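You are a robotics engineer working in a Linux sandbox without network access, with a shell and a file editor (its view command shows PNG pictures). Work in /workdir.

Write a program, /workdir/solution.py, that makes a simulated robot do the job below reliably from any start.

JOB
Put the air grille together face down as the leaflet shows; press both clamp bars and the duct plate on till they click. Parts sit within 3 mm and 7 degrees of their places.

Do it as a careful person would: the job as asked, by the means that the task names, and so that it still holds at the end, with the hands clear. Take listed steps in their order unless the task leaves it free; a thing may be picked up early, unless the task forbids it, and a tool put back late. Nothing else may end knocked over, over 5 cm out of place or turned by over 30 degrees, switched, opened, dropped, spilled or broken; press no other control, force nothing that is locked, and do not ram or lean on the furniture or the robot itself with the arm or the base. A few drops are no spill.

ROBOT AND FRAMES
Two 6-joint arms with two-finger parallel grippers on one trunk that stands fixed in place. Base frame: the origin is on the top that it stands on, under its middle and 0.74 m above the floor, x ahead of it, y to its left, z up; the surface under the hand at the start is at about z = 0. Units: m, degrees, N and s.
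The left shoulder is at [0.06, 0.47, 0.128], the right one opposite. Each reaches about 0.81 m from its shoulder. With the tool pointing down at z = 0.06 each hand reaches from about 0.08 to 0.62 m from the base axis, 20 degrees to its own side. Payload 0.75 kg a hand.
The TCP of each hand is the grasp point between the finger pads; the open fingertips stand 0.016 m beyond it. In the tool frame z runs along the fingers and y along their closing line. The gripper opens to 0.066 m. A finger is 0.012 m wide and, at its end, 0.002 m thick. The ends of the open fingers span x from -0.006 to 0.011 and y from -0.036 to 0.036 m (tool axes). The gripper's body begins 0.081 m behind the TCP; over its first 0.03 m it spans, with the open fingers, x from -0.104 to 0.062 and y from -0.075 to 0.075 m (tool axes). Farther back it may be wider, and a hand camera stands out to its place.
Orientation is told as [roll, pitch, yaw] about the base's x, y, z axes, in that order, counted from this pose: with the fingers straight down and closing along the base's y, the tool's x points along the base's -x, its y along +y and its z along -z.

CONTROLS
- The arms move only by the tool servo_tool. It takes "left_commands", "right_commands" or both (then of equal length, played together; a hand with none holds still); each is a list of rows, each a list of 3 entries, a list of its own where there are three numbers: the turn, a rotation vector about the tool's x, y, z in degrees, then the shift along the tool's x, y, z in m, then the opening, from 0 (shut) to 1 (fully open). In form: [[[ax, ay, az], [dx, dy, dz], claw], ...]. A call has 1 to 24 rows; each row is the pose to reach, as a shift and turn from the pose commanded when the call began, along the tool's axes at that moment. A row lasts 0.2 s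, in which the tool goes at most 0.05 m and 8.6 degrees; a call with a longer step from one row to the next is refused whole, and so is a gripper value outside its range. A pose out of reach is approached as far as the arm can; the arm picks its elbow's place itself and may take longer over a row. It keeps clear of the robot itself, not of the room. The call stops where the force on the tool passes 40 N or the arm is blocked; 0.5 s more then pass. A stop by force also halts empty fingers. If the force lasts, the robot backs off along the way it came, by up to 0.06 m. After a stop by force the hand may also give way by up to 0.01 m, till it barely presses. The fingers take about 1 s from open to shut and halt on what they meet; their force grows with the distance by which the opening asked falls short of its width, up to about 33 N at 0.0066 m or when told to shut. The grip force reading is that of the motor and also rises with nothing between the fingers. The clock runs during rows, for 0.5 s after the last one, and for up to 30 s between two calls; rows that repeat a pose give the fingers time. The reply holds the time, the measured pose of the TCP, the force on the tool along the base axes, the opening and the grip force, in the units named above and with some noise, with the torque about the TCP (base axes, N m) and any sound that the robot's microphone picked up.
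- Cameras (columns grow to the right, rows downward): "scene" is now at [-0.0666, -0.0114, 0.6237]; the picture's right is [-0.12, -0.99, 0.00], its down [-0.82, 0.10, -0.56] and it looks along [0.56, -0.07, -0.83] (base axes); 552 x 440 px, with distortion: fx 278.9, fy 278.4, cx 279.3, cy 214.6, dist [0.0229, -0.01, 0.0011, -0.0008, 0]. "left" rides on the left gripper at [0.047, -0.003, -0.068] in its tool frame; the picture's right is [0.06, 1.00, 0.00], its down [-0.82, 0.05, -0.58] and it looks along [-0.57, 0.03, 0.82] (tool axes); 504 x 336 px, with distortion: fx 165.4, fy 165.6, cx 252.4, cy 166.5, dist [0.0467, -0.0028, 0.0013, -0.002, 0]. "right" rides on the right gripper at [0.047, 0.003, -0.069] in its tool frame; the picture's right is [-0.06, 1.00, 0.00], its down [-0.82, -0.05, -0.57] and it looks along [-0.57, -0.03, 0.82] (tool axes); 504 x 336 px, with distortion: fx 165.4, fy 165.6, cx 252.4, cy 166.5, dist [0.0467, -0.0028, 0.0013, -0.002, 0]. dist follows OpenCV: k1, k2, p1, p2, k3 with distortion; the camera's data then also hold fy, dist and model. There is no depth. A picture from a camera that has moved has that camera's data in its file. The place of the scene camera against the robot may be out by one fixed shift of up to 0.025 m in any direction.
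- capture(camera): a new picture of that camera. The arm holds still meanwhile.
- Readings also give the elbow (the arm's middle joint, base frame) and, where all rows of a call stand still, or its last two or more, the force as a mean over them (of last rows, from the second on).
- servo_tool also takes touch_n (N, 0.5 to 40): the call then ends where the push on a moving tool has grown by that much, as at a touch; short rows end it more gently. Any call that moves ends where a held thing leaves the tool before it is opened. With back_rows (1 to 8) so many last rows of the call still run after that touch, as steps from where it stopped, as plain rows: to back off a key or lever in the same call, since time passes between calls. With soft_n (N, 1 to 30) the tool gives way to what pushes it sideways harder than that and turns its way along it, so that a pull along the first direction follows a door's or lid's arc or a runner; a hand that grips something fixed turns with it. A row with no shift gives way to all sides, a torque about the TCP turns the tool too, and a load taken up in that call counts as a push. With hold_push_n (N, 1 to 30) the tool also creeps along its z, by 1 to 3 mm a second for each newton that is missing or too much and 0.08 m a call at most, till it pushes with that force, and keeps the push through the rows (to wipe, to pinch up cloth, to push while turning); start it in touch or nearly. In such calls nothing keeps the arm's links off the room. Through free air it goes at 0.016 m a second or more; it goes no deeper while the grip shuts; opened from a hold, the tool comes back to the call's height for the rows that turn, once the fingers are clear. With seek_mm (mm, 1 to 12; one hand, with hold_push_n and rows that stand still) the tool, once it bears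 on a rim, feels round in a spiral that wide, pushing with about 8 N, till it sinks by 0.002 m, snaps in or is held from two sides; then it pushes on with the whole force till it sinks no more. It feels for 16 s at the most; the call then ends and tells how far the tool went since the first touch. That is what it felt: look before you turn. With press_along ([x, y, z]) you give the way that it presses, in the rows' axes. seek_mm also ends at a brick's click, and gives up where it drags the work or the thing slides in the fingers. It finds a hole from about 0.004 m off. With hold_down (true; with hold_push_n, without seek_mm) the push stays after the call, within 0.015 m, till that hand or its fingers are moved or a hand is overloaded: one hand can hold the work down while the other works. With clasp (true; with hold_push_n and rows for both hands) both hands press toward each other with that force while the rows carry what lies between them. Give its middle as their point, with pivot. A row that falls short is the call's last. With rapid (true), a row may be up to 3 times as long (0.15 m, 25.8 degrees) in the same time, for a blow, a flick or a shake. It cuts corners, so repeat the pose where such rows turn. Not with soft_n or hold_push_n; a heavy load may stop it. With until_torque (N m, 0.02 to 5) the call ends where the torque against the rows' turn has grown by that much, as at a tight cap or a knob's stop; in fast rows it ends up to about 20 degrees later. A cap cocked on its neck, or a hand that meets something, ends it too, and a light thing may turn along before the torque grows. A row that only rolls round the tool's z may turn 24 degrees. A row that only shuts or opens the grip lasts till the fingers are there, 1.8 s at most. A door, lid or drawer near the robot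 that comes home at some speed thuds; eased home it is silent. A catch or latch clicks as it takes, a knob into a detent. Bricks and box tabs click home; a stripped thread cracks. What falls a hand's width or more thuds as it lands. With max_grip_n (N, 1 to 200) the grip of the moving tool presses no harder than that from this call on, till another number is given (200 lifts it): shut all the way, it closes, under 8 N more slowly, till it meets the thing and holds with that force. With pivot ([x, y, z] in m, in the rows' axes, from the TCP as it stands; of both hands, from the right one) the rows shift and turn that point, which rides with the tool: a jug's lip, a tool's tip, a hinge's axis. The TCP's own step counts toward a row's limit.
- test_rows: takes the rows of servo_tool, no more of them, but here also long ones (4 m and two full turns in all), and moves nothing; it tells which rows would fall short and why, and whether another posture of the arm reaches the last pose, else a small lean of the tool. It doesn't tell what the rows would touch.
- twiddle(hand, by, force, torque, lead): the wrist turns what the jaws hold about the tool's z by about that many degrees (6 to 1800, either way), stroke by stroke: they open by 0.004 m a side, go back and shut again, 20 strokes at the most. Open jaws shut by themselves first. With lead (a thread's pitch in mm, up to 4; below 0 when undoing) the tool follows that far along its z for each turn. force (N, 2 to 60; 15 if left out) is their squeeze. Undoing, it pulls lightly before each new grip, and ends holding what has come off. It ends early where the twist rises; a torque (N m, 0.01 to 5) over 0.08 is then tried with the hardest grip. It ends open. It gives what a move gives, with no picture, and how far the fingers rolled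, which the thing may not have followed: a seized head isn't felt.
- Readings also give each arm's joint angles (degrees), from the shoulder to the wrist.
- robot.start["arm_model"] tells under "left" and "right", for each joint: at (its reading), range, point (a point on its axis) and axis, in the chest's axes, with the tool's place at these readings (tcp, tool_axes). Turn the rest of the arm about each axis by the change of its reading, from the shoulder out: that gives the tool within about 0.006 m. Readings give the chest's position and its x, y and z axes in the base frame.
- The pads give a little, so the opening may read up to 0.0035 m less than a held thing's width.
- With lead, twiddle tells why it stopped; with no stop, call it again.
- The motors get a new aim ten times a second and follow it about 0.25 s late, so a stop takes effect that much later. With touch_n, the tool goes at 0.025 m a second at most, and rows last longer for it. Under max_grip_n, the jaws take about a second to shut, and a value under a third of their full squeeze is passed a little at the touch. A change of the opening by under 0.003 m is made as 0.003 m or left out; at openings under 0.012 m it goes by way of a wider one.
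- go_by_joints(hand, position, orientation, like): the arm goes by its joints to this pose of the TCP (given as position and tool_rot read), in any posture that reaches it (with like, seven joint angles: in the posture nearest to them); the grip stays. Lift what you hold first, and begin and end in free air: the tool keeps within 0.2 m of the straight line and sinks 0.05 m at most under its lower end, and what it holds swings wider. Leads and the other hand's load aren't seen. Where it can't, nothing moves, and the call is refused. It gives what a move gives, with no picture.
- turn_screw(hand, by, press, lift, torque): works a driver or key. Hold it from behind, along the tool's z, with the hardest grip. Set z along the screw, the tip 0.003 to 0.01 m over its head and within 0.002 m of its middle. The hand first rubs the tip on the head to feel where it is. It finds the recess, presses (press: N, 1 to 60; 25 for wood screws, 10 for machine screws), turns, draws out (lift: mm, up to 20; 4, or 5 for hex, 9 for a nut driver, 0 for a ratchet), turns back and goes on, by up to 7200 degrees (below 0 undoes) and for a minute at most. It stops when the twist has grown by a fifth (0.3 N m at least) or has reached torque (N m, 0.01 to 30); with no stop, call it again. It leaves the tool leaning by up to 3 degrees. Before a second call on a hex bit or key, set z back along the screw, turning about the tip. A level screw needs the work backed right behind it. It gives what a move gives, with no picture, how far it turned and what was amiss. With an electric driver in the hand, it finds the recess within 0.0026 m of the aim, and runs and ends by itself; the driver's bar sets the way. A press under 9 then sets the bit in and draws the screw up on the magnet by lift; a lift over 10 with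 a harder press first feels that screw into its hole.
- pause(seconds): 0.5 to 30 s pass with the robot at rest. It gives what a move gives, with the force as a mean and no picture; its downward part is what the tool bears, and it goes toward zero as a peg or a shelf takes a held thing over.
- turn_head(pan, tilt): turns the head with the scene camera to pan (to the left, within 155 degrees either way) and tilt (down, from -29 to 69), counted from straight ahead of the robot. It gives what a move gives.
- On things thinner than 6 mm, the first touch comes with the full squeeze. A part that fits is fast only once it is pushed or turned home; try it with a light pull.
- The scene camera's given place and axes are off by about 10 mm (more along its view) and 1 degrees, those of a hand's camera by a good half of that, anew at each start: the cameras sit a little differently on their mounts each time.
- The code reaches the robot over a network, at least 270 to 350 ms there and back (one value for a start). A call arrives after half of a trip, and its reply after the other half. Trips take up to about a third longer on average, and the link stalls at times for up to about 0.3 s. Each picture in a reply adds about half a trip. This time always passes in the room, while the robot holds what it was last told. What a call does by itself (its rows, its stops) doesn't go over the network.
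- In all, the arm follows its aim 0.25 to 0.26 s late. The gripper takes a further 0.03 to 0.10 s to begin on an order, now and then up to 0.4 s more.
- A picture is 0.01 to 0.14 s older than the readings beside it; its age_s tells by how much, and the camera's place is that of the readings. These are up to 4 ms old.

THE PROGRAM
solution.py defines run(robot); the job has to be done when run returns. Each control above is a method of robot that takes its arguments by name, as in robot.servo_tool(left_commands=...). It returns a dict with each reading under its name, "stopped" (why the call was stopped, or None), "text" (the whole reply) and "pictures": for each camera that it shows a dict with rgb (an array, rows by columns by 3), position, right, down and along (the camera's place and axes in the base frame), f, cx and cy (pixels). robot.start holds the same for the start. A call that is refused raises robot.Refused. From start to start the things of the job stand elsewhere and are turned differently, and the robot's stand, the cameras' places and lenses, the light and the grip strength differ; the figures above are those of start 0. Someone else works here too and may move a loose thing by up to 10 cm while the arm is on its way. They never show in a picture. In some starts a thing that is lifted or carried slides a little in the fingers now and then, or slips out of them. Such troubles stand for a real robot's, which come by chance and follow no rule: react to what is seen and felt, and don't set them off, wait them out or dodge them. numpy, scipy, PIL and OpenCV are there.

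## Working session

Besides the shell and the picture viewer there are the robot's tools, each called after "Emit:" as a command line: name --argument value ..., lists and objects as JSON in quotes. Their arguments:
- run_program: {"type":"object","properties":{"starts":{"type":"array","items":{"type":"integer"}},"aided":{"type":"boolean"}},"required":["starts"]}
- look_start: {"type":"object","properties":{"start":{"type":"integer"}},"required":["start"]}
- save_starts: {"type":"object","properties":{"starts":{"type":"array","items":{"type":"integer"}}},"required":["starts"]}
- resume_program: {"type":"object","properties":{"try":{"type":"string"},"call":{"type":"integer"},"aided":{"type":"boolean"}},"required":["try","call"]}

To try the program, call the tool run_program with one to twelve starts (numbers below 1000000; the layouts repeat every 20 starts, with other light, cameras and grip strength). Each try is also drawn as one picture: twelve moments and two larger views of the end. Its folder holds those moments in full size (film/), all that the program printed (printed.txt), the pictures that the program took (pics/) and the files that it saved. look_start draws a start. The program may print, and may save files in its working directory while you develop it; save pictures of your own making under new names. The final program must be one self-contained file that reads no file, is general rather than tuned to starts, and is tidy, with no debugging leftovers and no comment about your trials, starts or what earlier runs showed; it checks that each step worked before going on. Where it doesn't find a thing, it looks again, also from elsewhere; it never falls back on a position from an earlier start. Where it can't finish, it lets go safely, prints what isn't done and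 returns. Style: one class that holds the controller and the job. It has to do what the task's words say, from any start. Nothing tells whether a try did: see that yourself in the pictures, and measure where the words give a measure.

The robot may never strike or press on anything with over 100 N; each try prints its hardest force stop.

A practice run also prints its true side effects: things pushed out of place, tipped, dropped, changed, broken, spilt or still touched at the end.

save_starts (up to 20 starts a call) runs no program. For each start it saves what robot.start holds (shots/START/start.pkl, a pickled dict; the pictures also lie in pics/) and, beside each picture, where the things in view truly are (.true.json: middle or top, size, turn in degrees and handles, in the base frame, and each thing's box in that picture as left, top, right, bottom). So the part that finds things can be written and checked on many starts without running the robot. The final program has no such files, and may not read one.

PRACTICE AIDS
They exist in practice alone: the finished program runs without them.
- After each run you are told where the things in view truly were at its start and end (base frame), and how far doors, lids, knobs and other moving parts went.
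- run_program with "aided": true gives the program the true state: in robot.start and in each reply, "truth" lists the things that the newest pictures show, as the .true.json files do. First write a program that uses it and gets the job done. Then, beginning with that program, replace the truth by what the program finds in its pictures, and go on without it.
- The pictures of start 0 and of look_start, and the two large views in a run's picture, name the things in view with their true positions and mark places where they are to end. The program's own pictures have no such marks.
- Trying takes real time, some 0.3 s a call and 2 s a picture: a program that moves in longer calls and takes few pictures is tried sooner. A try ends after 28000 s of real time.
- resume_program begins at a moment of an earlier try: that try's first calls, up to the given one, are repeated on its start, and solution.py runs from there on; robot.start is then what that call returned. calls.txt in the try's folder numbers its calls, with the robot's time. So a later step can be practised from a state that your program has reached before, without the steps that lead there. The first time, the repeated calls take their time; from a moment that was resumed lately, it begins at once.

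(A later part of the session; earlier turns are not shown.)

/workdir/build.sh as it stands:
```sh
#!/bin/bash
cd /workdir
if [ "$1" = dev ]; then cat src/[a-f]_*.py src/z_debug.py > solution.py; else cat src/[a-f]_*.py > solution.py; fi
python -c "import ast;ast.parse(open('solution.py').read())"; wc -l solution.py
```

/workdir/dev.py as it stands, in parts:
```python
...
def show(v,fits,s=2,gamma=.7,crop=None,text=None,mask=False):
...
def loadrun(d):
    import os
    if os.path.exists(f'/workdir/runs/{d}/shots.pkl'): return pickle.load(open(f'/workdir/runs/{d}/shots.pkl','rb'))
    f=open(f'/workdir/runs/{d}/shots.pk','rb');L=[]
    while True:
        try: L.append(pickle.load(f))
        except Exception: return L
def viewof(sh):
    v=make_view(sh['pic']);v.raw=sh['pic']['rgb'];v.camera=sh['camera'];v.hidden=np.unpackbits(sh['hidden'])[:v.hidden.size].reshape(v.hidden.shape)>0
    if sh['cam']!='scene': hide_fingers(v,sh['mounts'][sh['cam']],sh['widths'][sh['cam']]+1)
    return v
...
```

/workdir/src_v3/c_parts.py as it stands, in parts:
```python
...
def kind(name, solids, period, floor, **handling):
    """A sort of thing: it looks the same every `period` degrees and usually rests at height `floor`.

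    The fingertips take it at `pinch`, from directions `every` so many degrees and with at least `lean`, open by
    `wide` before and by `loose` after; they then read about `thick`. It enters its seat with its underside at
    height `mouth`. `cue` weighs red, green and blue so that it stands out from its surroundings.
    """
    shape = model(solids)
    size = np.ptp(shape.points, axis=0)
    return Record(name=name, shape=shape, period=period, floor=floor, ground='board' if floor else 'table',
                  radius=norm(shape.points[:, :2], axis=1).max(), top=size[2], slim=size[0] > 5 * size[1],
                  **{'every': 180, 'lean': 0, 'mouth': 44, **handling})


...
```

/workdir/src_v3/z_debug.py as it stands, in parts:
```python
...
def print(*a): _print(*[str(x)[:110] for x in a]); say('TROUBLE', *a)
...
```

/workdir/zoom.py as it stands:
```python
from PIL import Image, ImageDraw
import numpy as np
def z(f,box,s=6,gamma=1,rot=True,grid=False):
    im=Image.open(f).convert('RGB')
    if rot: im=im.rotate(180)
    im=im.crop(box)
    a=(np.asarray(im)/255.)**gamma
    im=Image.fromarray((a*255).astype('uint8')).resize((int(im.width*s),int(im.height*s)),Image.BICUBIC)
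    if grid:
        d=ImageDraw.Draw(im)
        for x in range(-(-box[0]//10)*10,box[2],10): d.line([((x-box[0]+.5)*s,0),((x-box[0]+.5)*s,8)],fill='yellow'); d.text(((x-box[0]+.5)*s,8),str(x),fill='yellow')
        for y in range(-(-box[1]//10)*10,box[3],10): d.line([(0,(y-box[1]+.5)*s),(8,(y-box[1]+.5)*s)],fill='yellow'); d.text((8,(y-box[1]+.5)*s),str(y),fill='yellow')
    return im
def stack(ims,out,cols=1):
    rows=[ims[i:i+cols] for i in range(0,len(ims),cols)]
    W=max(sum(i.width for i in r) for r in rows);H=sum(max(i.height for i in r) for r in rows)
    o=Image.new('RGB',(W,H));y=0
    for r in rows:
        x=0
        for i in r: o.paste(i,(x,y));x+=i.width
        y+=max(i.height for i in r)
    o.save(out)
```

Emit:
run_program --starts '[2,4,5,8,9,14,19,11]' --aided true

```text
start 2: the program ran to its end; ended at 104 s after 28 calls; force stops 0; side effects: ag slat0 is still touched; picture: runs/019_start2/film.png
truly, at the start (base frame, m): grille frame middle [0.29, 0.009, 0.022], turned -78.0 degrees; grille slat middle [0.168, 0.27, 0.019], turned -86.0 degrees; grille slat middle [0.196, 0.272, 0.019], turned -86.0 degrees; grille slat middle [0.224, 0.274, 0.019], turned -86.0 degrees; grille slat middle [0.252, 0.276, 0.019], turned -86.0 degrees; grille slat middle [0.28, 0.277, 0.019], turned -86.0 degrees; grille slat middle [0.308, 0.279, 0.019], turned -86.0 degrees; grille slat middle [0.336, 0.281, 0.019], turned -86.0 degrees; filter cassette middle [0.247, -0.25, 0.021], turned -89.0 degrees; draught shutter middle [0.459, 0.289, 0.028], turned -86.0 degrees; clamp bar middle [0.37, 0.283, 0.014], turned 4.0 degrees; clamp bar middle [0.402, 0.285, 0.014], turned 4.0 degrees; duct plate middle [0.442, -0.247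, 0.032], turned -89.0 degrees; grille slat board middle [0.323, 0.28, 0.009], turned -86.0 degrees; grille filter board middle [0.347, -0.249, 0.005], turned -89.0 degrees; air grille leaflet middle [0.628, 0.002, 0.133], turned -89.0 degrees
truly, at the end (base frame, m): grille frame middle [0.29, 0.009, 0.022], turned -78.0 degrees; grille slat middle [0.168, 0.27, 0.019], turned -87.0 degrees; grille slat middle [0.196, 0.272, 0.019], turned -86.0 degrees; grille slat middle [0.224, 0.274, 0.019], turned -86.0 degrees; grille slat middle [0.252, 0.276, 0.019], turned -86.0 degrees; grille slat middle [0.28, 0.277, 0.019], turned -86.0 degrees; grille slat middle [0.308, 0.279, 0.019], turned -86.0 degrees; grille slat middle [0.336, 0.281, 0.019], turned -86.0 degrees; filter cassette middle [0.247, -0.25, 0.021], turned -89.0 degrees; draught shutter middle [0.459, 0.289, 0.028], turned -86.0 degrees; clamp bar middle [0.37, 0.283, 0.014], turned 4.0 degrees; clamp bar middle [0.402, 0.285, 0.014], turned 4.0 degrees; duct plate middle [0.442, -0.247, 0.032], turned -89.0 degrees; grille slat board middle [0.323, 0.28, 0.009], turned -86.0 degrees; grille filter board middle [0.347, -0.249, 0.005], turned -89.0 degrees
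ValueError: The truth value of an array with more than one element is ambiguous. Use a.any() or a.all()

start 4: the program ran to its end; ended at 117 s after 32 calls; force stops 0; side effects: ag slat0 is still touched; picture: runs/019_start4/film.png
truly, at the start (base frame, m): grille frame middle [0.292, -0.018, 0.022], turned -83.0 degrees; grille slat middle [0.166, 0.238, 0.019], turned -89.0 degrees; grille slat middle [0.194, 0.239, 0.019], turned -89.0 degrees; grille slat middle [0.222, 0.239, 0.019], turned -89.0 degrees; grille slat middle [0.25, 0.239, 0.019], turned -89.0 degrees; grille slat middle [0.278, 0.24, 0.019], turned -89.0 degrees; grille slat middle [0.306, 0.24, 0.019], turned -89.0 degrees; grille slat middle [0.334, 0.24, 0.019], turned -89.0 degrees; filter cassette middle [0.198, -0.26, 0.021], turned -23.0 degrees; draught shutter middle [0.481, 0.264, 0.028], turned -170.0 degrees; clamp bar middle [0.368, 0.241, 0.014], turned 1.0 degrees; clamp bar middle [0.4, 0.241, 0.014], turned 1.0 degrees; duct plate middle [0.435, -0.275, 0.032], turned -90.0 degrees; grille filter board middle [0.34, -0.275, 0.005], turned -90.0 degrees; air grille leaflet middle [0.626, -0.03, 0.133], turned -90.0 degrees; grille slat board middle [0.321, 0.24, 0.009], turned -89.0 degrees
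truly, at the end (base frame, m): grille frame middle [0.292, -0.018, 0.022], turned -83.0 degrees; grille slat middle [0.166, 0.238, 0.019], turned -89.0 degrees; grille slat middle [0.194, 0.239, 0.019], turned -89.0 degrees; grille slat middle [0.222, 0.239, 0.019], turned -89.0 degrees; grille slat middle [0.25, 0.239, 0.019], turned -89.0 degrees; grille slat middle [0.278, 0.24, 0.019], turned -89.0 degrees; grille slat middle [0.306, 0.24, 0.019], turned -89.0 degrees; grille slat middle [0.334, 0.24, 0.019], turned -89.0 degrees; filter cassette middle [0.198, -0.26, 0.021], turned -23.0 degrees; draught shutter middle [0.481, 0.264, 0.028], turned -170.0 degrees; clamp bar middle [0.368, 0.241, 0.014], turned 1.0 degrees; clamp bar middle [0.4, 0.241, 0.014], turned 1.0 degrees; duct plate middle [0.435, -0.275, 0.032], turned -90.0 degrees; grille slat board middle [0.321, 0.24, 0.009], turned -89.0 degrees; grille filter board middle [0.34, -0.275, 0.005], turned -90.0 degrees
ValueError: The truth value of an array with more than one element is ambiguous. Use a.any() or a.all()

start 5: the program ran to its end; ended at 107 s after 28 calls; force stops 0; side effects: ag slat0 is still touched; picture: runs/019_start5/film.png
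truly, at the start (base frame, m): grille frame middle [0.285, -0.029, 0.022], turned -90.0 degrees; grille slat middle [0.171, 0.216, 0.019], turned -89.0 degrees; grille slat middle [0.199, 0.217, 0.019], turned -89.0 degrees; grille slat middle [0.227, 0.217, 0.019], turned -89.0 degrees; grille slat middle [0.255, 0.218, 0.019], turned -89.0 degrees; grille slat middle [0.283, 0.219, 0.019], turned -89.0 degrees; grille slat middle [0.311, 0.22, 0.019], turned -89.0 degrees; grille slat middle [0.339, 0.22, 0.019], turned -89.0 degrees; filter cassette middle [0.24, -0.275, 0.021], turned -90.0 degrees; draught shutter middle [0.469, 0.32, 0.028], turned 67.0 degrees; clamp bar middle [0.373, 0.221, 0.014], turned 1.0 degrees; clamp bar middle [0.405, 0.222, 0.014], turned 1.0 degrees; duct plate middle [0.435, -0.275, 0.032], turned -90.0 degrees; grille slat board middle [0.326, 0.22, 0.009], turned -89.0 degrees; grille filter board middle [0.34, -0.275, 0.005], turned -90.0 degrees; air grille leaflet middle [0.626, -0.03, 0.133], turned -90.0 degrees
truly, at the end (base frame, m): grille frame middle [0.285, -0.029, 0.022], turned -90.0 degrees; grille slat middle [0.171, 0.216, 0.019], turned -89.0 degrees; grille slat middle [0.199, 0.217, 0.019], turned -89.0 degrees; grille slat middle [0.227, 0.217, 0.019], turned -89.0 degrees; grille slat middle [0.255, 0.218, 0.019], turned -89.0 degrees; grille slat middle [0.283, 0.219, 0.019], turned -89.0 degrees; grille slat middle [0.311, 0.22, 0.019], turned -89.0 degrees; grille slat middle [0.339, 0.22, 0.019], turned -89.0 degrees; filter cassette middle [0.24, -0.275, 0.021], turned -90.0 degrees; draught shutter middle [0.469, 0.32, 0.028], turned 67.0 degrees; clamp bar middle [0.373, 0.221, 0.014], turned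 1.0 degrees; clamp bar middle [0.405, 0.222, 0.014], turned 1.0 degrees; duct plate middle [0.435, -0.275, 0.032], turned -90.0 degrees; grille slat board middle [0.326, 0.22, 0.009], turned -89.0 degrees; grille filter board middle [0.34, -0.275, 0.005], turned -90.0 degrees
ValueError: The truth value of an array with more than one element is ambiguous. Use a.any() or a.all()

start 8: the program ran to its end; ended at 108 s after 30 calls; force stops 0; side effects: ag slat0 is still touched; picture: runs/019_start8/film.png
truly, at the start (base frame, m): grille frame middle [0.288, -0.016, 0.022], turned 88.0 degrees; grille slat middle [0.167, 0.275, 0.019], turned -97.0 degrees; grille slat middle [0.195, 0.271, 0.019], turned -97.0 degrees; grille slat middle [0.223, 0.268, 0.019], turned -97.0 degrees; grille slat middle [0.251, 0.264, 0.019], turned -97.0 degrees; grille slat middle [0.279, 0.261, 0.019], turned -97.0 degrees; grille slat middle [0.306, 0.257, 0.019], turned -97.0 degrees; grille slat middle [0.334, 0.254, 0.019], turned -97.0 degrees; filter cassette middle [0.19, -0.254, 0.021], turned -75.0 degrees; draught shutter middle [0.504, 0.282, 0.028], turned 100.0 degrees; clamp bar middle [0.368, 0.249, 0.014], turned -7.0 degrees; clamp bar middle [0.427, 0.311, 0.014], turned -12.0 degrees; duct plate middle [0.435, -0.275, 0.032], turned -90.0 degrees; grille slat board middle [0.321, 0.255, 0.009], turned -97.0 degrees; grille filter board middle [0.34, -0.275, 0.005], turned -90.0 degrees; air grille leaflet middle [0.626, -0.03, 0.133], turned -90.0 degrees
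truly, at the end (base frame, m): grille frame middle [0.288, -0.016, 0.022], turned 88.0 degrees; grille slat middle [0.168, 0.274, 0.019], turned -97.0 degrees; grille slat middle [0.195, 0.271, 0.019], turned -97.0 degrees; grille slat middle [0.223, 0.268, 0.019], turned -97.0 degrees; grille slat middle [0.251, 0.264, 0.019], turned -97.0 degrees; grille slat middle [0.279, 0.261, 0.019], turned -97.0 degrees; grille slat middle [0.306, 0.257, 0.019], turned -97.0 degrees; grille slat middle [0.334, 0.254, 0.019], turned -97.0 degrees; filter cassette middle [0.19, -0.254, 0.021], turned -75.0 degrees; draught shutter middle [0.504, 0.282, 0.028], turned 100.0 degrees; clamp bar middle [0.368, 0.249, 0.014], turned -7.0 degrees; clamp bar middle [0.427, 0.311, 0.014], turned -12.0 degrees; duct plate middle [0.435, -0.275, 0.032], turned -90.0 degrees; grille slat board middle [0.321, 0.255, 0.009], turned -97.0 degrees; grille filter board middle [0.34, -0.275, 0.005], turned -90.0 degrees
ValueError: The truth value of an array with more than one element is ambiguous. Use a.any() or a.all()

start 9: the program ran to its end; ended at 113 s after 28 calls; force stops 0; side effects: ag slat0 is still touched; picture: runs/019_start9/film.png
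truly, at the start (base frame, m): grille frame middle [0.217, 0.023, 0.022], turned -91.0 degrees; grille slat middle [0.113, 0.258, 0.019], turned -85.0 degrees; grille slat middle [0.141, 0.26, 0.019], turned -85.0 degrees; grille slat middle [0.169, 0.263, 0.019], turned -85.0 degrees; grille slat middle [0.197, 0.265, 0.019], turned -85.0 degrees; grille slat middle [0.225, 0.268, 0.019], turned -85.0 degrees; grille slat middle [0.253, 0.27, 0.019], turned -85.0 degrees; grille slat middle [0.281, 0.272, 0.019], turned -85.0 degrees; filter cassette middle [0.14, -0.187, 0.021], turned 171.0 degrees; draught shutter middle [0.429, 0.351, 0.028], turned -89.0 degrees; clamp bar middle [0.315, 0.275, 0.014], turned 5.0 degrees; clamp bar middle [0.422, 0.2, 0.014], turned 161.0 degrees; duct plate middle [0.356, -0.321, 0.032], turned -96.0 degrees; air grille leaflet middle [0.576, 0.02, 0.133], turned -90.0 degrees; grille slat board middle [0.268, 0.271, 0.009], turned -85.0 degrees; grille filter board middle [0.29, -0.225, 0.005], turned -90.0 degrees
truly, at the end (base frame, m): grille frame middle [0.217, 0.023, 0.022], turned -91.0 degrees; grille slat middle [0.113, 0.258, 0.019], turned -85.0 degrees; grille slat middle [0.141, 0.26, 0.019], turned -85.0 degrees; grille slat middle [0.169, 0.263, 0.019], turned -85.0 degrees; grille slat middle [0.197, 0.265, 0.019], turned -85.0 degrees; grille slat middle [0.225, 0.268, 0.019], turned -85.0 degrees; grille slat middle [0.253, 0.27, 0.019], turned -85.0 degrees; grille slat middle [0.281, 0.272, 0.019], turned -85.0 degrees; filter cassette middle [0.14, -0.187, 0.021], turned 171.0 degrees; draught shutter middle [0.429, 0.351, 0.028], turned -89.0 degrees; clamp bar middle [0.315, 0.275, 0.014],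 turned 5.0 degrees; clamp bar middle [0.422, 0.2, 0.014], turned 161.0 degrees; duct plate middle [0.356, -0.321, 0.032], turned -96.0 degrees; grille slat board middle [0.268, 0.271, 0.009], turned -85.0 degrees; grille filter board middle [0.29, -0.225, 0.005], turned -90.0 degrees
ValueError: The truth value of an array with more than one element is ambiguous. Use a.any() or a.all()

start 14: the program ran to its end; ended at 106 s after 28 calls; force stops 0; side effects: ag slat0 is still touched; picture: runs/019_start14/film.png
truly, at the start (base frame, m): grille frame middle [0.321, 0.007, 0.022], turned -176.0 degrees; grille slat middle [0.225, 0.27, 0.019], turned -90.0 degrees; grille slat middle [0.253, 0.27, 0.019], turned -90.0 degrees; grille slat middle [0.281, 0.27, 0.019], turned -90.0 degrees; grille slat middle [0.309, 0.27, 0.019], turned -90.0 degrees; grille slat middle [0.337, 0.27, 0.019], turned -90.0 degrees; grille slat middle [0.365, 0.27, 0.019], turned -90.0 degrees; grille slat middle [0.393, 0.27, 0.019], turned -90.0 degrees; filter cassette middle [0.29, -0.225, 0.021], turned -90.0 degrees; draught shutter middle [0.525, 0.361, 0.028], turned 21.0 degrees; clamp bar middle [0.427, 0.27, 0.014], turned 0.0 degrees; clamp bar middle [0.456, 0.257, 0.014], turned 0.0 degrees; duct plate middle [0.485, -0.225, 0.032], turned -90.0 degrees; grille slat board middle [0.38, 0.27, 0.009], turned -90.0 degrees; grille filter board middle [0.39, -0.225, 0.005], turned -90.0 degrees; air grille leaflet middle [0.676, 0.02, 0.133], turned -90.0 degrees
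truly, at the end (base frame, m): grille frame middle [0.321, 0.007, 0.022], turned -176.0 degrees; grille slat middle [0.225, 0.27, 0.019], turned -90.0 degrees; grille slat middle [0.253, 0.27, 0.019], turned -90.0 degrees; grille slat middle [0.281, 0.27, 0.019], turned -90.0 degrees; grille slat middle [0.309, 0.27, 0.019], turned -90.0 degrees; grille slat middle [0.337, 0.27, 0.019], turned -90.0 degrees; grille slat middle [0.365, 0.27, 0.019], turned -90.0 degrees; grille slat middle [0.393, 0.27, 0.019], turned -90.0 degrees; filter cassette middle [0.29, -0.225, 0.021], turned -90.0 degrees; draught shutter middle [0.525, 0.361, 0.028], turned 21.0 degrees; clamp bar middle [0.427, 0.27, 0.014], turned 0.0 degrees; clamp bar middle [0.456, 0.257, 0.014], turned 0.0 degrees; duct plate middle [0.485, -0.225, 0.032], turned -90.0 degrees; grille slat board middle [0.38, 0.27, 0.009], turned -90.0 degrees; grille filter board middle [0.39, -0.225, 0.005], turned -90.0 degrees
ValueError: The truth value of an array with more than one element is ambiguous. Use a.any() or a.all()

start 19: the program ran to its end; ended at 110 s after 28 calls; force stops 0; side effects: ag slat0 is still touched; picture: runs/019_start19/film.png
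truly, at the start (base frame, m): grille frame middle [0.376, 0.025, 0.022], turned 174.0 degrees; grille slat middle [0.223, 0.3, 0.019], turned -89.0 degrees; grille slat middle [0.251, 0.301, 0.019], turned -89.0 degrees; grille slat middle [0.279, 0.301, 0.019], turned -89.0 degrees; grille slat middle [0.307, 0.301, 0.019], turned -89.0 degrees; grille slat middle [0.335, 0.302, 0.019], turned -89.0 degrees; grille slat middle [0.363, 0.302, 0.019], turned -89.0 degrees; grille slat middle [0.391, 0.303, 0.019], turned -89.0 degrees; filter cassette middle [0.233, -0.239, 0.021], turned 114.0 degrees; draught shutter middle [0.515, 0.305, 0.028], turned -89.0 degrees; clamp bar middle [0.425, 0.303, 0.014], turned 1.0 degrees; clamp bar middle [0.457, 0.304, 0.014], turned 1.0 degrees; duct plate middle [0.49, -0.316, 0.032], turned -110.0 degrees; grille filter board middle [0.39, -0.225, 0.005], turned -90.0 degrees; grille slat board middle [0.378, 0.303, 0.009], turned -89.0 degrees; air grille leaflet middle [0.676, 0.02, 0.133], turned -90.0 degrees
truly, at the end (base frame, m): grille frame middle [0.376, 0.025, 0.022], turned 174.0 degrees; grille slat middle [0.223, 0.3, 0.019], turned -89.0 degrees; grille slat middle [0.251, 0.301, 0.019], turned -89.0 degrees; grille slat middle [0.279, 0.301, 0.019], turned -89.0 degrees; grille slat middle [0.307, 0.301, 0.019], turned -89.0 degrees; grille slat middle [0.335, 0.302, 0.019], turned -89.0 degrees; grille slat middle [0.363, 0.302, 0.019], turned -89.0 degrees; grille slat middle [0.391, 0.303, 0.019], turned -89.0 degrees; filter cassette middle [0.233, -0.239, 0.021], turned 114.0 degrees; draught shutter middle [0.515, 0.305, 0.028], turned -89.0 degrees; clamp bar middle [0.425, 0.303, 0.014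], turned 1.0 degrees; clamp bar middle [0.457, 0.304, 0.014], turned 1.0 degrees; duct plate middle [0.49, -0.316, 0.032], turned -110.0 degrees; grille slat board middle [0.378, 0.303, 0.009], turned -89.0 degrees; grille filter board middle [0.39, -0.225, 0.005], turned -90.0 degrees
ValueError: The truth value of an array with more than one element is ambiguous. Use a.any() or a.all()

start 11: the program ran to its end; ended at 104 s after 29 calls; force stops 0; side effects: ag slat0 is still touched; picture: runs/019_start11/film.png
truly, at the start (base frame, m): grille frame middle [0.33, 0.011, 0.022], turned -92.0 degrees; grille slat middle [0.22, 0.27, 0.019], turned -90.0 degrees; grille slat middle [0.248, 0.27, 0.019], turned -90.0 degrees; grille slat middle [0.276, 0.27, 0.019], turned -90.0 degrees; grille slat middle [0.304, 0.269, 0.019], turned -90.0 degrees; grille slat middle [0.332, 0.269, 0.019], turned -90.0 degrees; grille slat middle [0.36, 0.269, 0.019], turned -90.0 degrees; grille slat middle [0.388, 0.269, 0.019], turned -90.0 degrees; filter cassette middle [0.222, -0.303, 0.021], turned -97.0 degrees; draught shutter middle [0.564, 0.34, 0.026], turned -174.0 degrees; clamp bar middle [0.422, 0.269, 0.014], turned 0.0 degrees; clamp bar middle [0.454, 0.269, 0.014], turned 0.0 degrees; duct plate middle [0.487, -0.274, 0.032], turned -90.0 degrees; grille slat board middle [0.375, 0.269, 0.009], turned -90.0 degrees; grille filter board middle [0.392, -0.274, 0.005], turned -90.0 degrees; air grille leaflet middle [0.679, -0.03, 0.133], turned -90.0 degrees
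truly, at the end (base frame, m): grille frame middle [0.33, 0.011, 0.022], turned -92.0 degrees; grille slat middle [0.219, 0.27, 0.019], turned -90.0 degrees; grille slat middle [0.248, 0.27, 0.019], turned -90.0 degrees; grille slat middle [0.276, 0.27, 0.019], turned -90.0 degrees; grille slat middle [0.304, 0.269, 0.019], turned -90.0 degrees; grille slat middle [0.332, 0.269, 0.019], turned -90.0 degrees; grille slat middle [0.36, 0.269, 0.019], turned -90.0 degrees; grille slat middle [0.388, 0.269, 0.019], turned -90.0 degrees; filter cassette middle [0.222, -0.303, 0.021], turned -97.0 degrees; draught shutter middle [0.564, 0.34, 0.026], turned -174.0 degrees; clamp bar middle [0.422, 0.269, 0.014], turned 0.0 degrees; clamp bar middle [0.454, 0.269, 0.014], turned 0.0 degrees; duct plate middle [0.487, -0.274, 0.032], turned -90.0 degrees; grille slat board middle [0.375, 0.269, 0.009], turned -90.0 degrees; grille filter board middle [0.392, -0.274, 0.005], turned -90.0 degrees
ValueError: The truth value of an array with more than one element is ambiguous. Use a.any() or a.all()
```

```bash
cd /workdir && grep -A14 Traceback runs/019_start2/dev.txt | grep -vE '^\s+[~^]+' | tail -6; grep -n "identity\|\.remove(" src/f_job.py
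```

```text
  File "solution.py", line 1402, in persist
    step()
  File "solution.py", line 1357, in fit
    hand = self.place(kind, seat)
  File "solution.py", line 1321, in place
    hand = next((hand for hand, arm in self.arms.items() if arm.held), None) or self.pick(kind, seat)
32:    return Record(identity=object(), kind=kind, pose=T, strayed=strayed, tidy=not strayed)
498:            self.loose.remove(part)
513:        self.loose.remove(part)
```

```bash
cd /workdir && grep -A24 Traceback runs/019_start2/dev.txt | grep -vE '^\s+[~^]+' | tail -5; sed -n 510,514p src/f_job.py; python - <<'EOF'
from types import SimpleNamespace as R
import numpy as np
a=R(identity=object(),kind=1,pose=np.eye(4));b=R(identity=object(),kind=1,pose=np.eye(4))
print(a==b)
EOF
grep -n "arm.held\b" src/f_job.py | head -3; python - <<'EOF'
exec(''.join(open(f'/workdir/src/{f}').read() for f in ('a_geom.py',)))
EOF
```

```text
  File "solution.py", line 1497, in grasp
    return super().grasp(hand, thing, grip, *a, **k)
  File "solution.py", line 1107, in grasp
    if kind in (BAR, FLAT_SLAT) and abs(arm.width - kind.rolled.thick) < abs(arm.width - kind.thick):
ValueError: The truth value of an array with more than one element is ambiguous. Use a.any() or a.all()
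        expect(hand, f'the {kind.name} is out of reach')
        self.park(OTHER[hand])
        self.grasp(hand, part, grip, LEVEL if part.kind.slim else TILTED, 6 if part.tidy else 14)
        self.loose.remove(part)
        self.rise(hand, 30)
False
81:            if arm.held:
82:                arm.held.pose = self.tool(hand) @ arm.held.in_hand
117:            if arm.held:
```

```bash
cd /workdir && python - <<'EOF'
s=open('src/c_parts.py').read()
a="""    return Record(name=name, shape=shape, period=period, floor=floor, ground='board' if floor else 'table',
                  radius=norm(shape.points[:, :2], axis=1).max(), top=size[2], slim=size[0] > 5 * size[1],
                  **{'every': 180, 'lean': 0, 'mouth': 44, **handling})"""
b="""    return Record(identity=object(), name=name, shape=shape, period=period, floor=floor, top=size[2],
                  ground='board' if floor else 'table', radius=norm(shape.points[:, :2], axis=1).max(),
                  slim=size[0] > 5 * size[1], **{'every': 180, 'lean': 0, 'mouth': 44, **handling})"""
assert a in s
open('src/c_parts.py','w').write(s.replace(a,b))
EOF
./build.sh dev "MODE = 'collect'"
```

```text
1545 solution.py
undefined []
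no attr [] unused methods [] unused globals [] long [472, 992, 1061, 1210]
```

Emit:
run_program --starts '[2]' --aided true

```text
start 2: the program ran to its end; ended at 349 s after 145 calls; force stops 0; side effects: none; picture: runs/020_start2/film.png
truly, at the start (base frame, m): grille frame middle [0.29, 0.009, 0.022], turned -78.0 degrees; grille slat middle [0.168, 0.27, 0.019], turned -86.0 degrees; grille slat middle [0.196, 0.272, 0.019], turned -86.0 degrees; grille slat middle [0.224, 0.274, 0.019], turned -86.0 degrees; grille slat middle [0.252, 0.276, 0.019], turned -86.0 degrees; grille slat middle [0.28, 0.277, 0.019], turned -86.0 degrees; grille slat middle [0.308, 0.279, 0.019], turned -86.0 degrees; grille slat middle [0.336, 0.281, 0.019], turned -86.0 degrees; filter cassette middle [0.247, -0.25, 0.021], turned -89.0 degrees; draught shutter middle [0.459, 0.289, 0.028], turned -86.0 degrees; clamp bar middle [0.37, 0.283, 0.014], turned 4.0 degrees; clamp bar middle [0.402, 0.285, 0.014], turned 4.0 degrees; duct plate middle [0.442, -0.247, 0.032], turned -89.0 degrees; grille slat board middle [0.323, 0.28, 0.009], turned -86.0 degrees; grille filter board middle [0.347, -0.249, 0.005], turned -89.0 degrees; air grille leaflet middle [0.628, 0.002, 0.133], turned -89.0 degrees
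truly, at the end (base frame, m): grille frame middle [0.289, 0.009, 0.022], turned -78.0 degrees; grille slat middle [0.231, -0.004, 0.014], turned -78.0 degrees; grille slat middle [0.252, 0.102, 0.049], turned -78.0 degrees; grille slat middle [0.237, 0.245, 0.019], turned -85.0 degrees; grille slat middle [0.292, 0.029, 0.041], turned -78.0 degrees; grille slat middle [0.279, 0.277, 0.019], turned -86.0 degrees; grille slat middle [0.307, 0.279, 0.019], turned -86.0 degrees; grille slat middle [0.335, 0.281, 0.019], turned -86.0 degrees; filter cassette middle [0.296, -0.096, 0.05], turned -80.0 degrees; draught shutter middle [0.459, 0.289, 0.028], turned -86.0 degrees; clamp bar middle [0.34, 0.131, 0.008], turned 69.0 degrees; clamp bar middle [0.401, 0.285, 0.014], turned 4.0 degrees; duct plate middle [0.369, -0.077, 0.068], turned -85.0 degrees; grille filter board middle [0.347, -0.249, 0.005], turned -89.0 degrees; grille slat board middle [0.322, 0.28, 0.009], turned -86.0 degrees; air grille leaflet middle [0.628, 0.002, 0.133], turned -89.0 degrees
```

Emit:
run_program --starts '[4,5,8,14,19,11]' --aided true

```text
start 4: the program ran to its end; ended at 337 s after 130 calls; force stops 0; side effects: none; picture: runs/021_start4/film.png
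truly, at the start (base frame, m): grille frame middle [0.292, -0.018, 0.022], turned -83.0 degrees; grille slat middle [0.166, 0.238, 0.019], turned -89.0 degrees; grille slat middle [0.194, 0.239, 0.019], turned -89.0 degrees; grille slat middle [0.222, 0.239, 0.019], turned -89.0 degrees; grille slat middle [0.25, 0.239, 0.019], turned -89.0 degrees; grille slat middle [0.278, 0.24, 0.019], turned -89.0 degrees; grille slat middle [0.306, 0.24, 0.019], turned -89.0 degrees; grille slat middle [0.334, 0.24, 0.019], turned -89.0 degrees; filter cassette middle [0.198, -0.26, 0.021], turned -23.0 degrees; draught shutter middle [0.481, 0.264, 0.028], turned -170.0 degrees; clamp bar middle [0.368, 0.241, 0.014], turned 1.0 degrees; clamp bar middle [0.4, 0.241, 0.014], turned 1.0 degrees; duct plate middle [0.435, -0.275, 0.032], turned -90.0 degrees; grille filter board middle [0.34, -0.275, 0.005], turned -90.0 degrees; air grille leaflet middle [0.626, -0.03, 0.133], turned -90.0 degrees; grille slat board middle [0.321, 0.24, 0.009], turned -89.0 degrees
truly, at the end (base frame, m): grille frame middle [0.292, -0.018, 0.022], turned -83.0 degrees; grille slat middle [0.224, 0.018, 0.031], turned -82.0 degrees; grille slat middle [0.238, -0.023, 0.021], turned -95.0 degrees; grille slat middle [0.229, 0.144, 0.015], turned -97.0 degrees; grille slat middle [0.25, 0.239, 0.019], turned -89.0 degrees; grille slat middle [0.278, 0.24, 0.019], turned -89.0 degrees; grille slat middle [0.306, 0.24, 0.019], turned -89.0 degrees; grille slat middle [0.334, 0.24, 0.019], turned -89.0 degrees; filter cassette middle [0.269, -0.101, 0.067], turned 7.0 degrees; draught shutter middle [0.481, 0.264, 0.028], turned -170.0 degrees; clamp bar middle [0.368, 0.241, 0.014], turned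 1.0 degrees; clamp bar middle [0.446, 0.146, 0.015], turned 4.0 degrees; duct plate middle [0.406, -0.224, 0.032], turned -87.0 degrees; grille filter board middle [0.34, -0.275, 0.005], turned -90.0 degrees; grille slat board middle [0.321, 0.24, 0.009], turned -89.0 degrees; air grille leaflet middle [0.626, -0.03, 0.133], turned -90.0 degrees

start 5: the program ran to its end; ended at 362 s after 139 calls; force stops 0; side effects: none; picture: runs/021_start5/film.png
truly, at the start (base frame, m): grille frame middle [0.285, -0.029, 0.022], turned -90.0 degrees; grille slat middle [0.171, 0.216, 0.019], turned -89.0 degrees; grille slat middle [0.199, 0.217, 0.019], turned -89.0 degrees; grille slat middle [0.227, 0.217, 0.019], turned -89.0 degrees; grille slat middle [0.255, 0.218, 0.019], turned -89.0 degrees; grille slat middle [0.283, 0.219, 0.019], turned -89.0 degrees; grille slat middle [0.311, 0.22, 0.019], turned -89.0 degrees; grille slat middle [0.339, 0.22, 0.019], turned -89.0 degrees; filter cassette middle [0.24, -0.275, 0.021], turned -90.0 degrees; draught shutter middle [0.469, 0.32, 0.028], turned 67.0 degrees; clamp bar middle [0.373, 0.221, 0.014], turned 1.0 degrees; clamp bar middle [0.405, 0.222, 0.014], turned 1.0 degrees; duct plate middle [0.435, -0.275, 0.032], turned -90.0 degrees; grille slat board middle [0.326, 0.22, 0.009], turned -89.0 degrees; grille filter board middle [0.34, -0.275, 0.005], turned -90.0 degrees; air grille leaflet middle [0.626, -0.03, 0.133], turned -90.0 degrees
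truly, at the end (base frame, m): grille frame middle [0.285, -0.029, 0.022], turned -90.0 degrees; grille slat middle [0.324, -0.007, 0.037], turned -90.0 degrees; grille slat middle [0.285, 0.121, 0.038], turned -91.0 degrees; grille slat middle [0.27, 0.185, 0.019], turned -88.0 degrees; grille slat middle [0.256, 0.264, 0.019], turned -93.0 degrees; grille slat middle [0.284, 0.262, 0.019], turned -93.0 degrees; grille slat middle [0.312, 0.261, 0.019], turned -93.0 degrees; grille slat middle [0.339, 0.259, 0.019], turned -93.0 degrees; filter cassette middle [0.282, -0.055, 0.062], turned -87.0 degrees; draught shutter middle [0.478, 0.348, 0.028], turned 62.0 degrees; clamp bar middle [0.373, 0.258, 0.014], turned -3.0 degrees; clamp bar middle [0.403, 0.039, 0.007], turned 44.0 degrees; duct plate middle [0.386, -0.125, 0.062], turned -89.0 degrees; grille filter board middle [0.34, -0.275, 0.005], turned -90.0 degrees; grille slat board middle [0.327, 0.261, 0.009], turned -93.0 degrees; air grille leaflet middle [0.626, -0.03, 0.133], turned -90.0 degrees

start 8: the program ran to its end; ended at 325 s after 134 calls; force stops 0; side effects: none; picture: runs/021_start8/film.png
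truly, at the start (base frame, m): grille frame middle [0.288, -0.016, 0.022], turned 88.0 degrees; grille slat middle [0.167, 0.275, 0.019], turned -97.0 degrees; grille slat middle [0.195, 0.271, 0.019], turned -97.0 degrees; grille slat middle [0.223, 0.268, 0.019], turned -97.0 degrees; grille slat middle [0.251, 0.264, 0.019], turned -97.0 degrees; grille slat middle [0.279, 0.261, 0.019], turned -97.0 degrees; grille slat middle [0.306, 0.257, 0.019], turned -97.0 degrees; grille slat middle [0.334, 0.254, 0.019], turned -97.0 degrees; filter cassette middle [0.19, -0.254, 0.021], turned -75.0 degrees; draught shutter middle [0.504, 0.282, 0.028], turned 100.0 degrees; clamp bar middle [0.368, 0.249, 0.014], turned -7.0 degrees; clamp bar middle [0.427, 0.311, 0.014], turned -12.0 degrees; duct plate middle [0.435, -0.275, 0.032], turned -90.0 degrees; grille slat board middle [0.321, 0.255, 0.009], turned -97.0 degrees; grille filter board middle [0.34, -0.275, 0.005], turned -90.0 degrees; air grille leaflet middle [0.626, -0.03, 0.133], turned -90.0 degrees
truly, at the end (base frame, m): grille frame middle [0.267, -0.009, 0.022], turned 86.0 degrees; grille slat middle [0.224, 0.211, 0.016], turned -98.0 degrees; grille slat middle [0.347, 0.09, 0.012], turned -14.0 degrees; grille slat middle [0.287, 0.128, 0.04], turned -100.0 degrees; grille slat middle [0.25, 0.276, 0.019], turned -98.0 degrees; grille slat middle [0.278, 0.272, 0.019], turned -98.0 degrees; grille slat middle [0.305, 0.269, 0.019], turned -98.0 degrees; grille slat middle [0.333, 0.265, 0.019], turned -98.0 degrees; filter cassette middle [0.264, -0.01, 0.063], turned -91.0 degrees; draught shutter middle [0.503, 0.291, 0.028], turned 99.0 degrees; clamp bar middle [0.367, 0.26, 0.014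], turned -8.0 degrees; clamp bar middle [0.428, 0.134, 0.015], turned -98.0 degrees; duct plate middle [0.361, -0.085, 0.059], turned -95.0 degrees; grille filter board middle [0.34, -0.275, 0.005], turned -90.0 degrees; grille slat board middle [0.32, 0.267, 0.009], turned -98.0 degrees; air grille leaflet middle [0.626, -0.03, 0.133], turned -90.0 degrees

start 14: the program ran to its end; ended at 429 s after 184 calls; force stops 0; side effects: none; picture: runs/021_start14/film.png
truly, at the start (base frame, m): grille frame middle [0.321, 0.007, 0.022], turned -176.0 degrees; grille slat middle [0.225, 0.27, 0.019], turned -90.0 degrees; grille slat middle [0.253, 0.27, 0.019], turned -90.0 degrees; grille slat middle [0.281, 0.27, 0.019], turned -90.0 degrees; grille slat middle [0.309, 0.27, 0.019], turned -90.0 degrees; grille slat middle [0.337, 0.27, 0.019], turned -90.0 degrees; grille slat middle [0.365, 0.27, 0.019], turned -90.0 degrees; grille slat middle [0.393, 0.27, 0.019], turned -90.0 degrees; filter cassette middle [0.29, -0.225, 0.021], turned -90.0 degrees; draught shutter middle [0.525, 0.361, 0.028], turned 21.0 degrees; clamp bar middle [0.427, 0.27, 0.014], turned 0.0 degrees; clamp bar middle [0.456, 0.257, 0.014], turned 0.0 degrees; duct plate middle [0.485, -0.225, 0.032], turned -90.0 degrees; grille slat board middle [0.38, 0.27, 0.009], turned -90.0 degrees; grille filter board middle [0.39, -0.225, 0.005], turned -90.0 degrees; air grille leaflet middle [0.676, 0.02, 0.133], turned -90.0 degrees
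truly, at the end (base frame, m): grille frame middle [0.321, 0.006, 0.022], turned -176.0 degrees; grille slat middle [0.325, -0.054, 0.014], turned 4.0 degrees; grille slat middle [0.323, -0.034, 0.014], turned 4.0 degrees; grille slat middle [0.369, 0.136, 0.002], turned -7.0 degrees; grille slat middle [0.356, 0.14, 0.005], turned 0.0 degrees; grille slat middle [0.355, 0.123, 0.006], turned -2.0 degrees; grille slat middle [0.365, 0.27, 0.019], turned -90.0 degrees; grille slat middle [0.393, 0.27, 0.019], turned -90.0 degrees; filter cassette middle [0.327, -0.033, 0.056], turned -89.0 degrees; draught shutter middle [0.525, 0.361, 0.028], turned 21.0 degrees; clamp bar middle [0.427, 0.27, 0.014], turned 0.0 degrees; clamp bar middle [0.364, 0.072, 0.04], turned 20.0 degrees; duct plate middle [0.441, -0.148, 0.057], turned -86.0 degrees; grille filter board middle [0.39, -0.225, 0.005], turned -90.0 degrees; grille slat board middle [0.38, 0.27, 0.009], turned -90.0 degrees; air grille leaflet middle [0.676, 0.02, 0.133], turned -90.0 degrees

start 19: the program ran to its end; ended at 372 s after 154 calls; force stops 0; side effects: none; picture: runs/021_start19/film.png
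truly, at the start (base frame, m): grille frame middle [0.376, 0.025, 0.022], turned 174.0 degrees; grille slat middle [0.223, 0.3, 0.019], turned -89.0 degrees; grille slat middle [0.251, 0.301, 0.019], turned -89.0 degrees; grille slat middle [0.279, 0.301, 0.019], turned -89.0 degrees; grille slat middle [0.307, 0.301, 0.019], turned -89.0 degrees; grille slat middle [0.335, 0.302, 0.019], turned -89.0 degrees; grille slat middle [0.363, 0.302, 0.019], turned -89.0 degrees; grille slat middle [0.391, 0.303, 0.019], turned -89.0 degrees; filter cassette middle [0.233, -0.239, 0.021], turned 114.0 degrees; draught shutter middle [0.515, 0.305, 0.028], turned -89.0 degrees; clamp bar middle [0.425, 0.303, 0.014], turned 1.0 degrees; clamp bar middle [0.457, 0.304, 0.014], turned 1.0 degrees; duct plate middle [0.49, -0.316, 0.032], turned -110.0 degrees; grille filter board middle [0.39, -0.225, 0.005], turned -90.0 degrees; grille slat board middle [0.378, 0.303, 0.009], turned -89.0 degrees; air grille leaflet middle [0.676, 0.02, 0.133], turned -90.0 degrees
truly, at the end (base frame, m): grille frame middle [0.375, 0.024, 0.022], turned 174.0 degrees; grille slat middle [0.369, -0.035, 0.014], turned -6.0 degrees; grille slat middle [0.387, 0.18, 0.007], turned -9.0 degrees; grille slat middle [0.396, 0.143, 0.002], turned -9.0 degrees; grille slat middle [0.393, 0.159, 0.004], turned -12.0 degrees; grille slat middle [0.336, 0.302, 0.019], turned -89.0 degrees; grille slat middle [0.364, 0.302, 0.019], turned -89.0 degrees; grille slat middle [0.392, 0.303, 0.019], turned -89.0 degrees; filter cassette middle [0.283, -0.164, 0.021], turned 107.0 degrees; draught shutter middle [0.515, 0.305, 0.028], turned -89.0 degrees; clamp bar middle [0.425, 0.303, 0.014],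 turned 1.0 degrees; clamp bar middle [0.325, 0.034, 0.038], turned -8.0 degrees; duct plate middle [0.368, 0.004, 0.067], turned -91.0 degrees; grille filter board middle [0.39, -0.225, 0.005], turned -90.0 degrees; grille slat board middle [0.379, 0.303, 0.009], turned -89.0 degrees; air grille leaflet middle [0.676, 0.02, 0.133], turned -90.0 degrees

start 11: the program ran to its end; ended at 389 s after 174 calls; force stops 0; side effects: none; picture: runs/021_start11/film.png
truly, at the start (base frame, m): grille frame middle [0.33, 0.011, 0.022], turned -92.0 degrees; grille slat middle [0.22, 0.27, 0.019], turned -90.0 degrees; grille slat middle [0.248, 0.27, 0.019], turned -90.0 degrees; grille slat middle [0.276, 0.27, 0.019], turned -90.0 degrees; grille slat middle [0.304, 0.269, 0.019], turned -90.0 degrees; grille slat middle [0.332, 0.269, 0.019], turned -90.0 degrees; grille slat middle [0.36, 0.269, 0.019], turned -90.0 degrees; grille slat middle [0.388, 0.269, 0.019], turned -90.0 degrees; filter cassette middle [0.222, -0.303, 0.021], turned -97.0 degrees; draught shutter middle [0.564, 0.34, 0.026], turned -174.0 degrees; clamp bar middle [0.422, 0.269, 0.014], turned 0.0 degrees; clamp bar middle [0.454, 0.269, 0.014], turned 0.0 degrees; duct plate middle [0.487, -0.274, 0.032], turned -90.0 degrees; grille slat board middle [0.375, 0.269, 0.009], turned -90.0 degrees; grille filter board middle [0.392, -0.274, 0.005], turned -90.0 degrees; air grille leaflet middle [0.679, -0.03, 0.133], turned -90.0 degrees
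truly, at the end (base frame, m): grille frame middle [0.328, 0.013, 0.022], turned -92.0 degrees; grille slat middle [0.269, 0.016, 0.014], turned -92.0 degrees; grille slat middle [0.289, 0.015, 0.014], turned -92.0 degrees; grille slat middle [0.31, 0.018, 0.032], turned -94.0 degrees; grille slat middle [0.33, 0.232, 0.026], turned -90.0 degrees; grille slat middle [0.333, 0.269, 0.019], turned -90.0 degrees; grille slat middle [0.36, 0.269, 0.019], turned -90.0 degrees; grille slat middle [0.388, 0.269, 0.019], turned -90.0 degrees; filter cassette middle [0.257, -0.252, 0.021], turned -97.0 degrees; draught shutter middle [0.565, 0.34, 0.026], turned -174.0 degrees; clamp bar middle [0.422, 0.269, 0.014], turned 0.0 degrees; clamp bar middle [0.403, 0.124, 0.011], turned 57.0 degrees; duct plate middle [0.38, -0.039, 0.064], turned -88.0 degrees; grille filter board middle [0.392, -0.274, 0.005], turned -90.0 degrees; grille slat board middle [0.375, 0.269, 0.009], turned -90.0 degrees; air grille leaflet middle [0.679, -0.03, 0.133], turned -90.0 degrees
the fingers missed the slat
```

```bash
cd /workdir && cat > hd.py <<'EOF'
from dev import *
import re
def cases(runs):
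    for r in runs:
        S=loadrun(r);txt=open(f'runs/{r}/dev.txt').read()
        for m in re.finditer(r'VIEWS (\d+) (\w+)',txt):
            i=int(m[1])
            if i+2<len(S): yield r,i,m[2],S[i:i+3]
RUNS=['020_start2']+[f'021_start{k}' for k in (4,5,8,11,14,19)]
EOF
python - <<'EOF'
from hd import *
ims=[]
for r,i,k,S in cases(RUNS):
    if k=='SLAT':
        ims.append(show(viewof(S[1]),[],s=1,gamma=.8,crop=(90,40,410,270),text=f'{r[4:]} {i}'))
stack(ims,'v/a.png',5)
EOF
```

```text
(no output)
```

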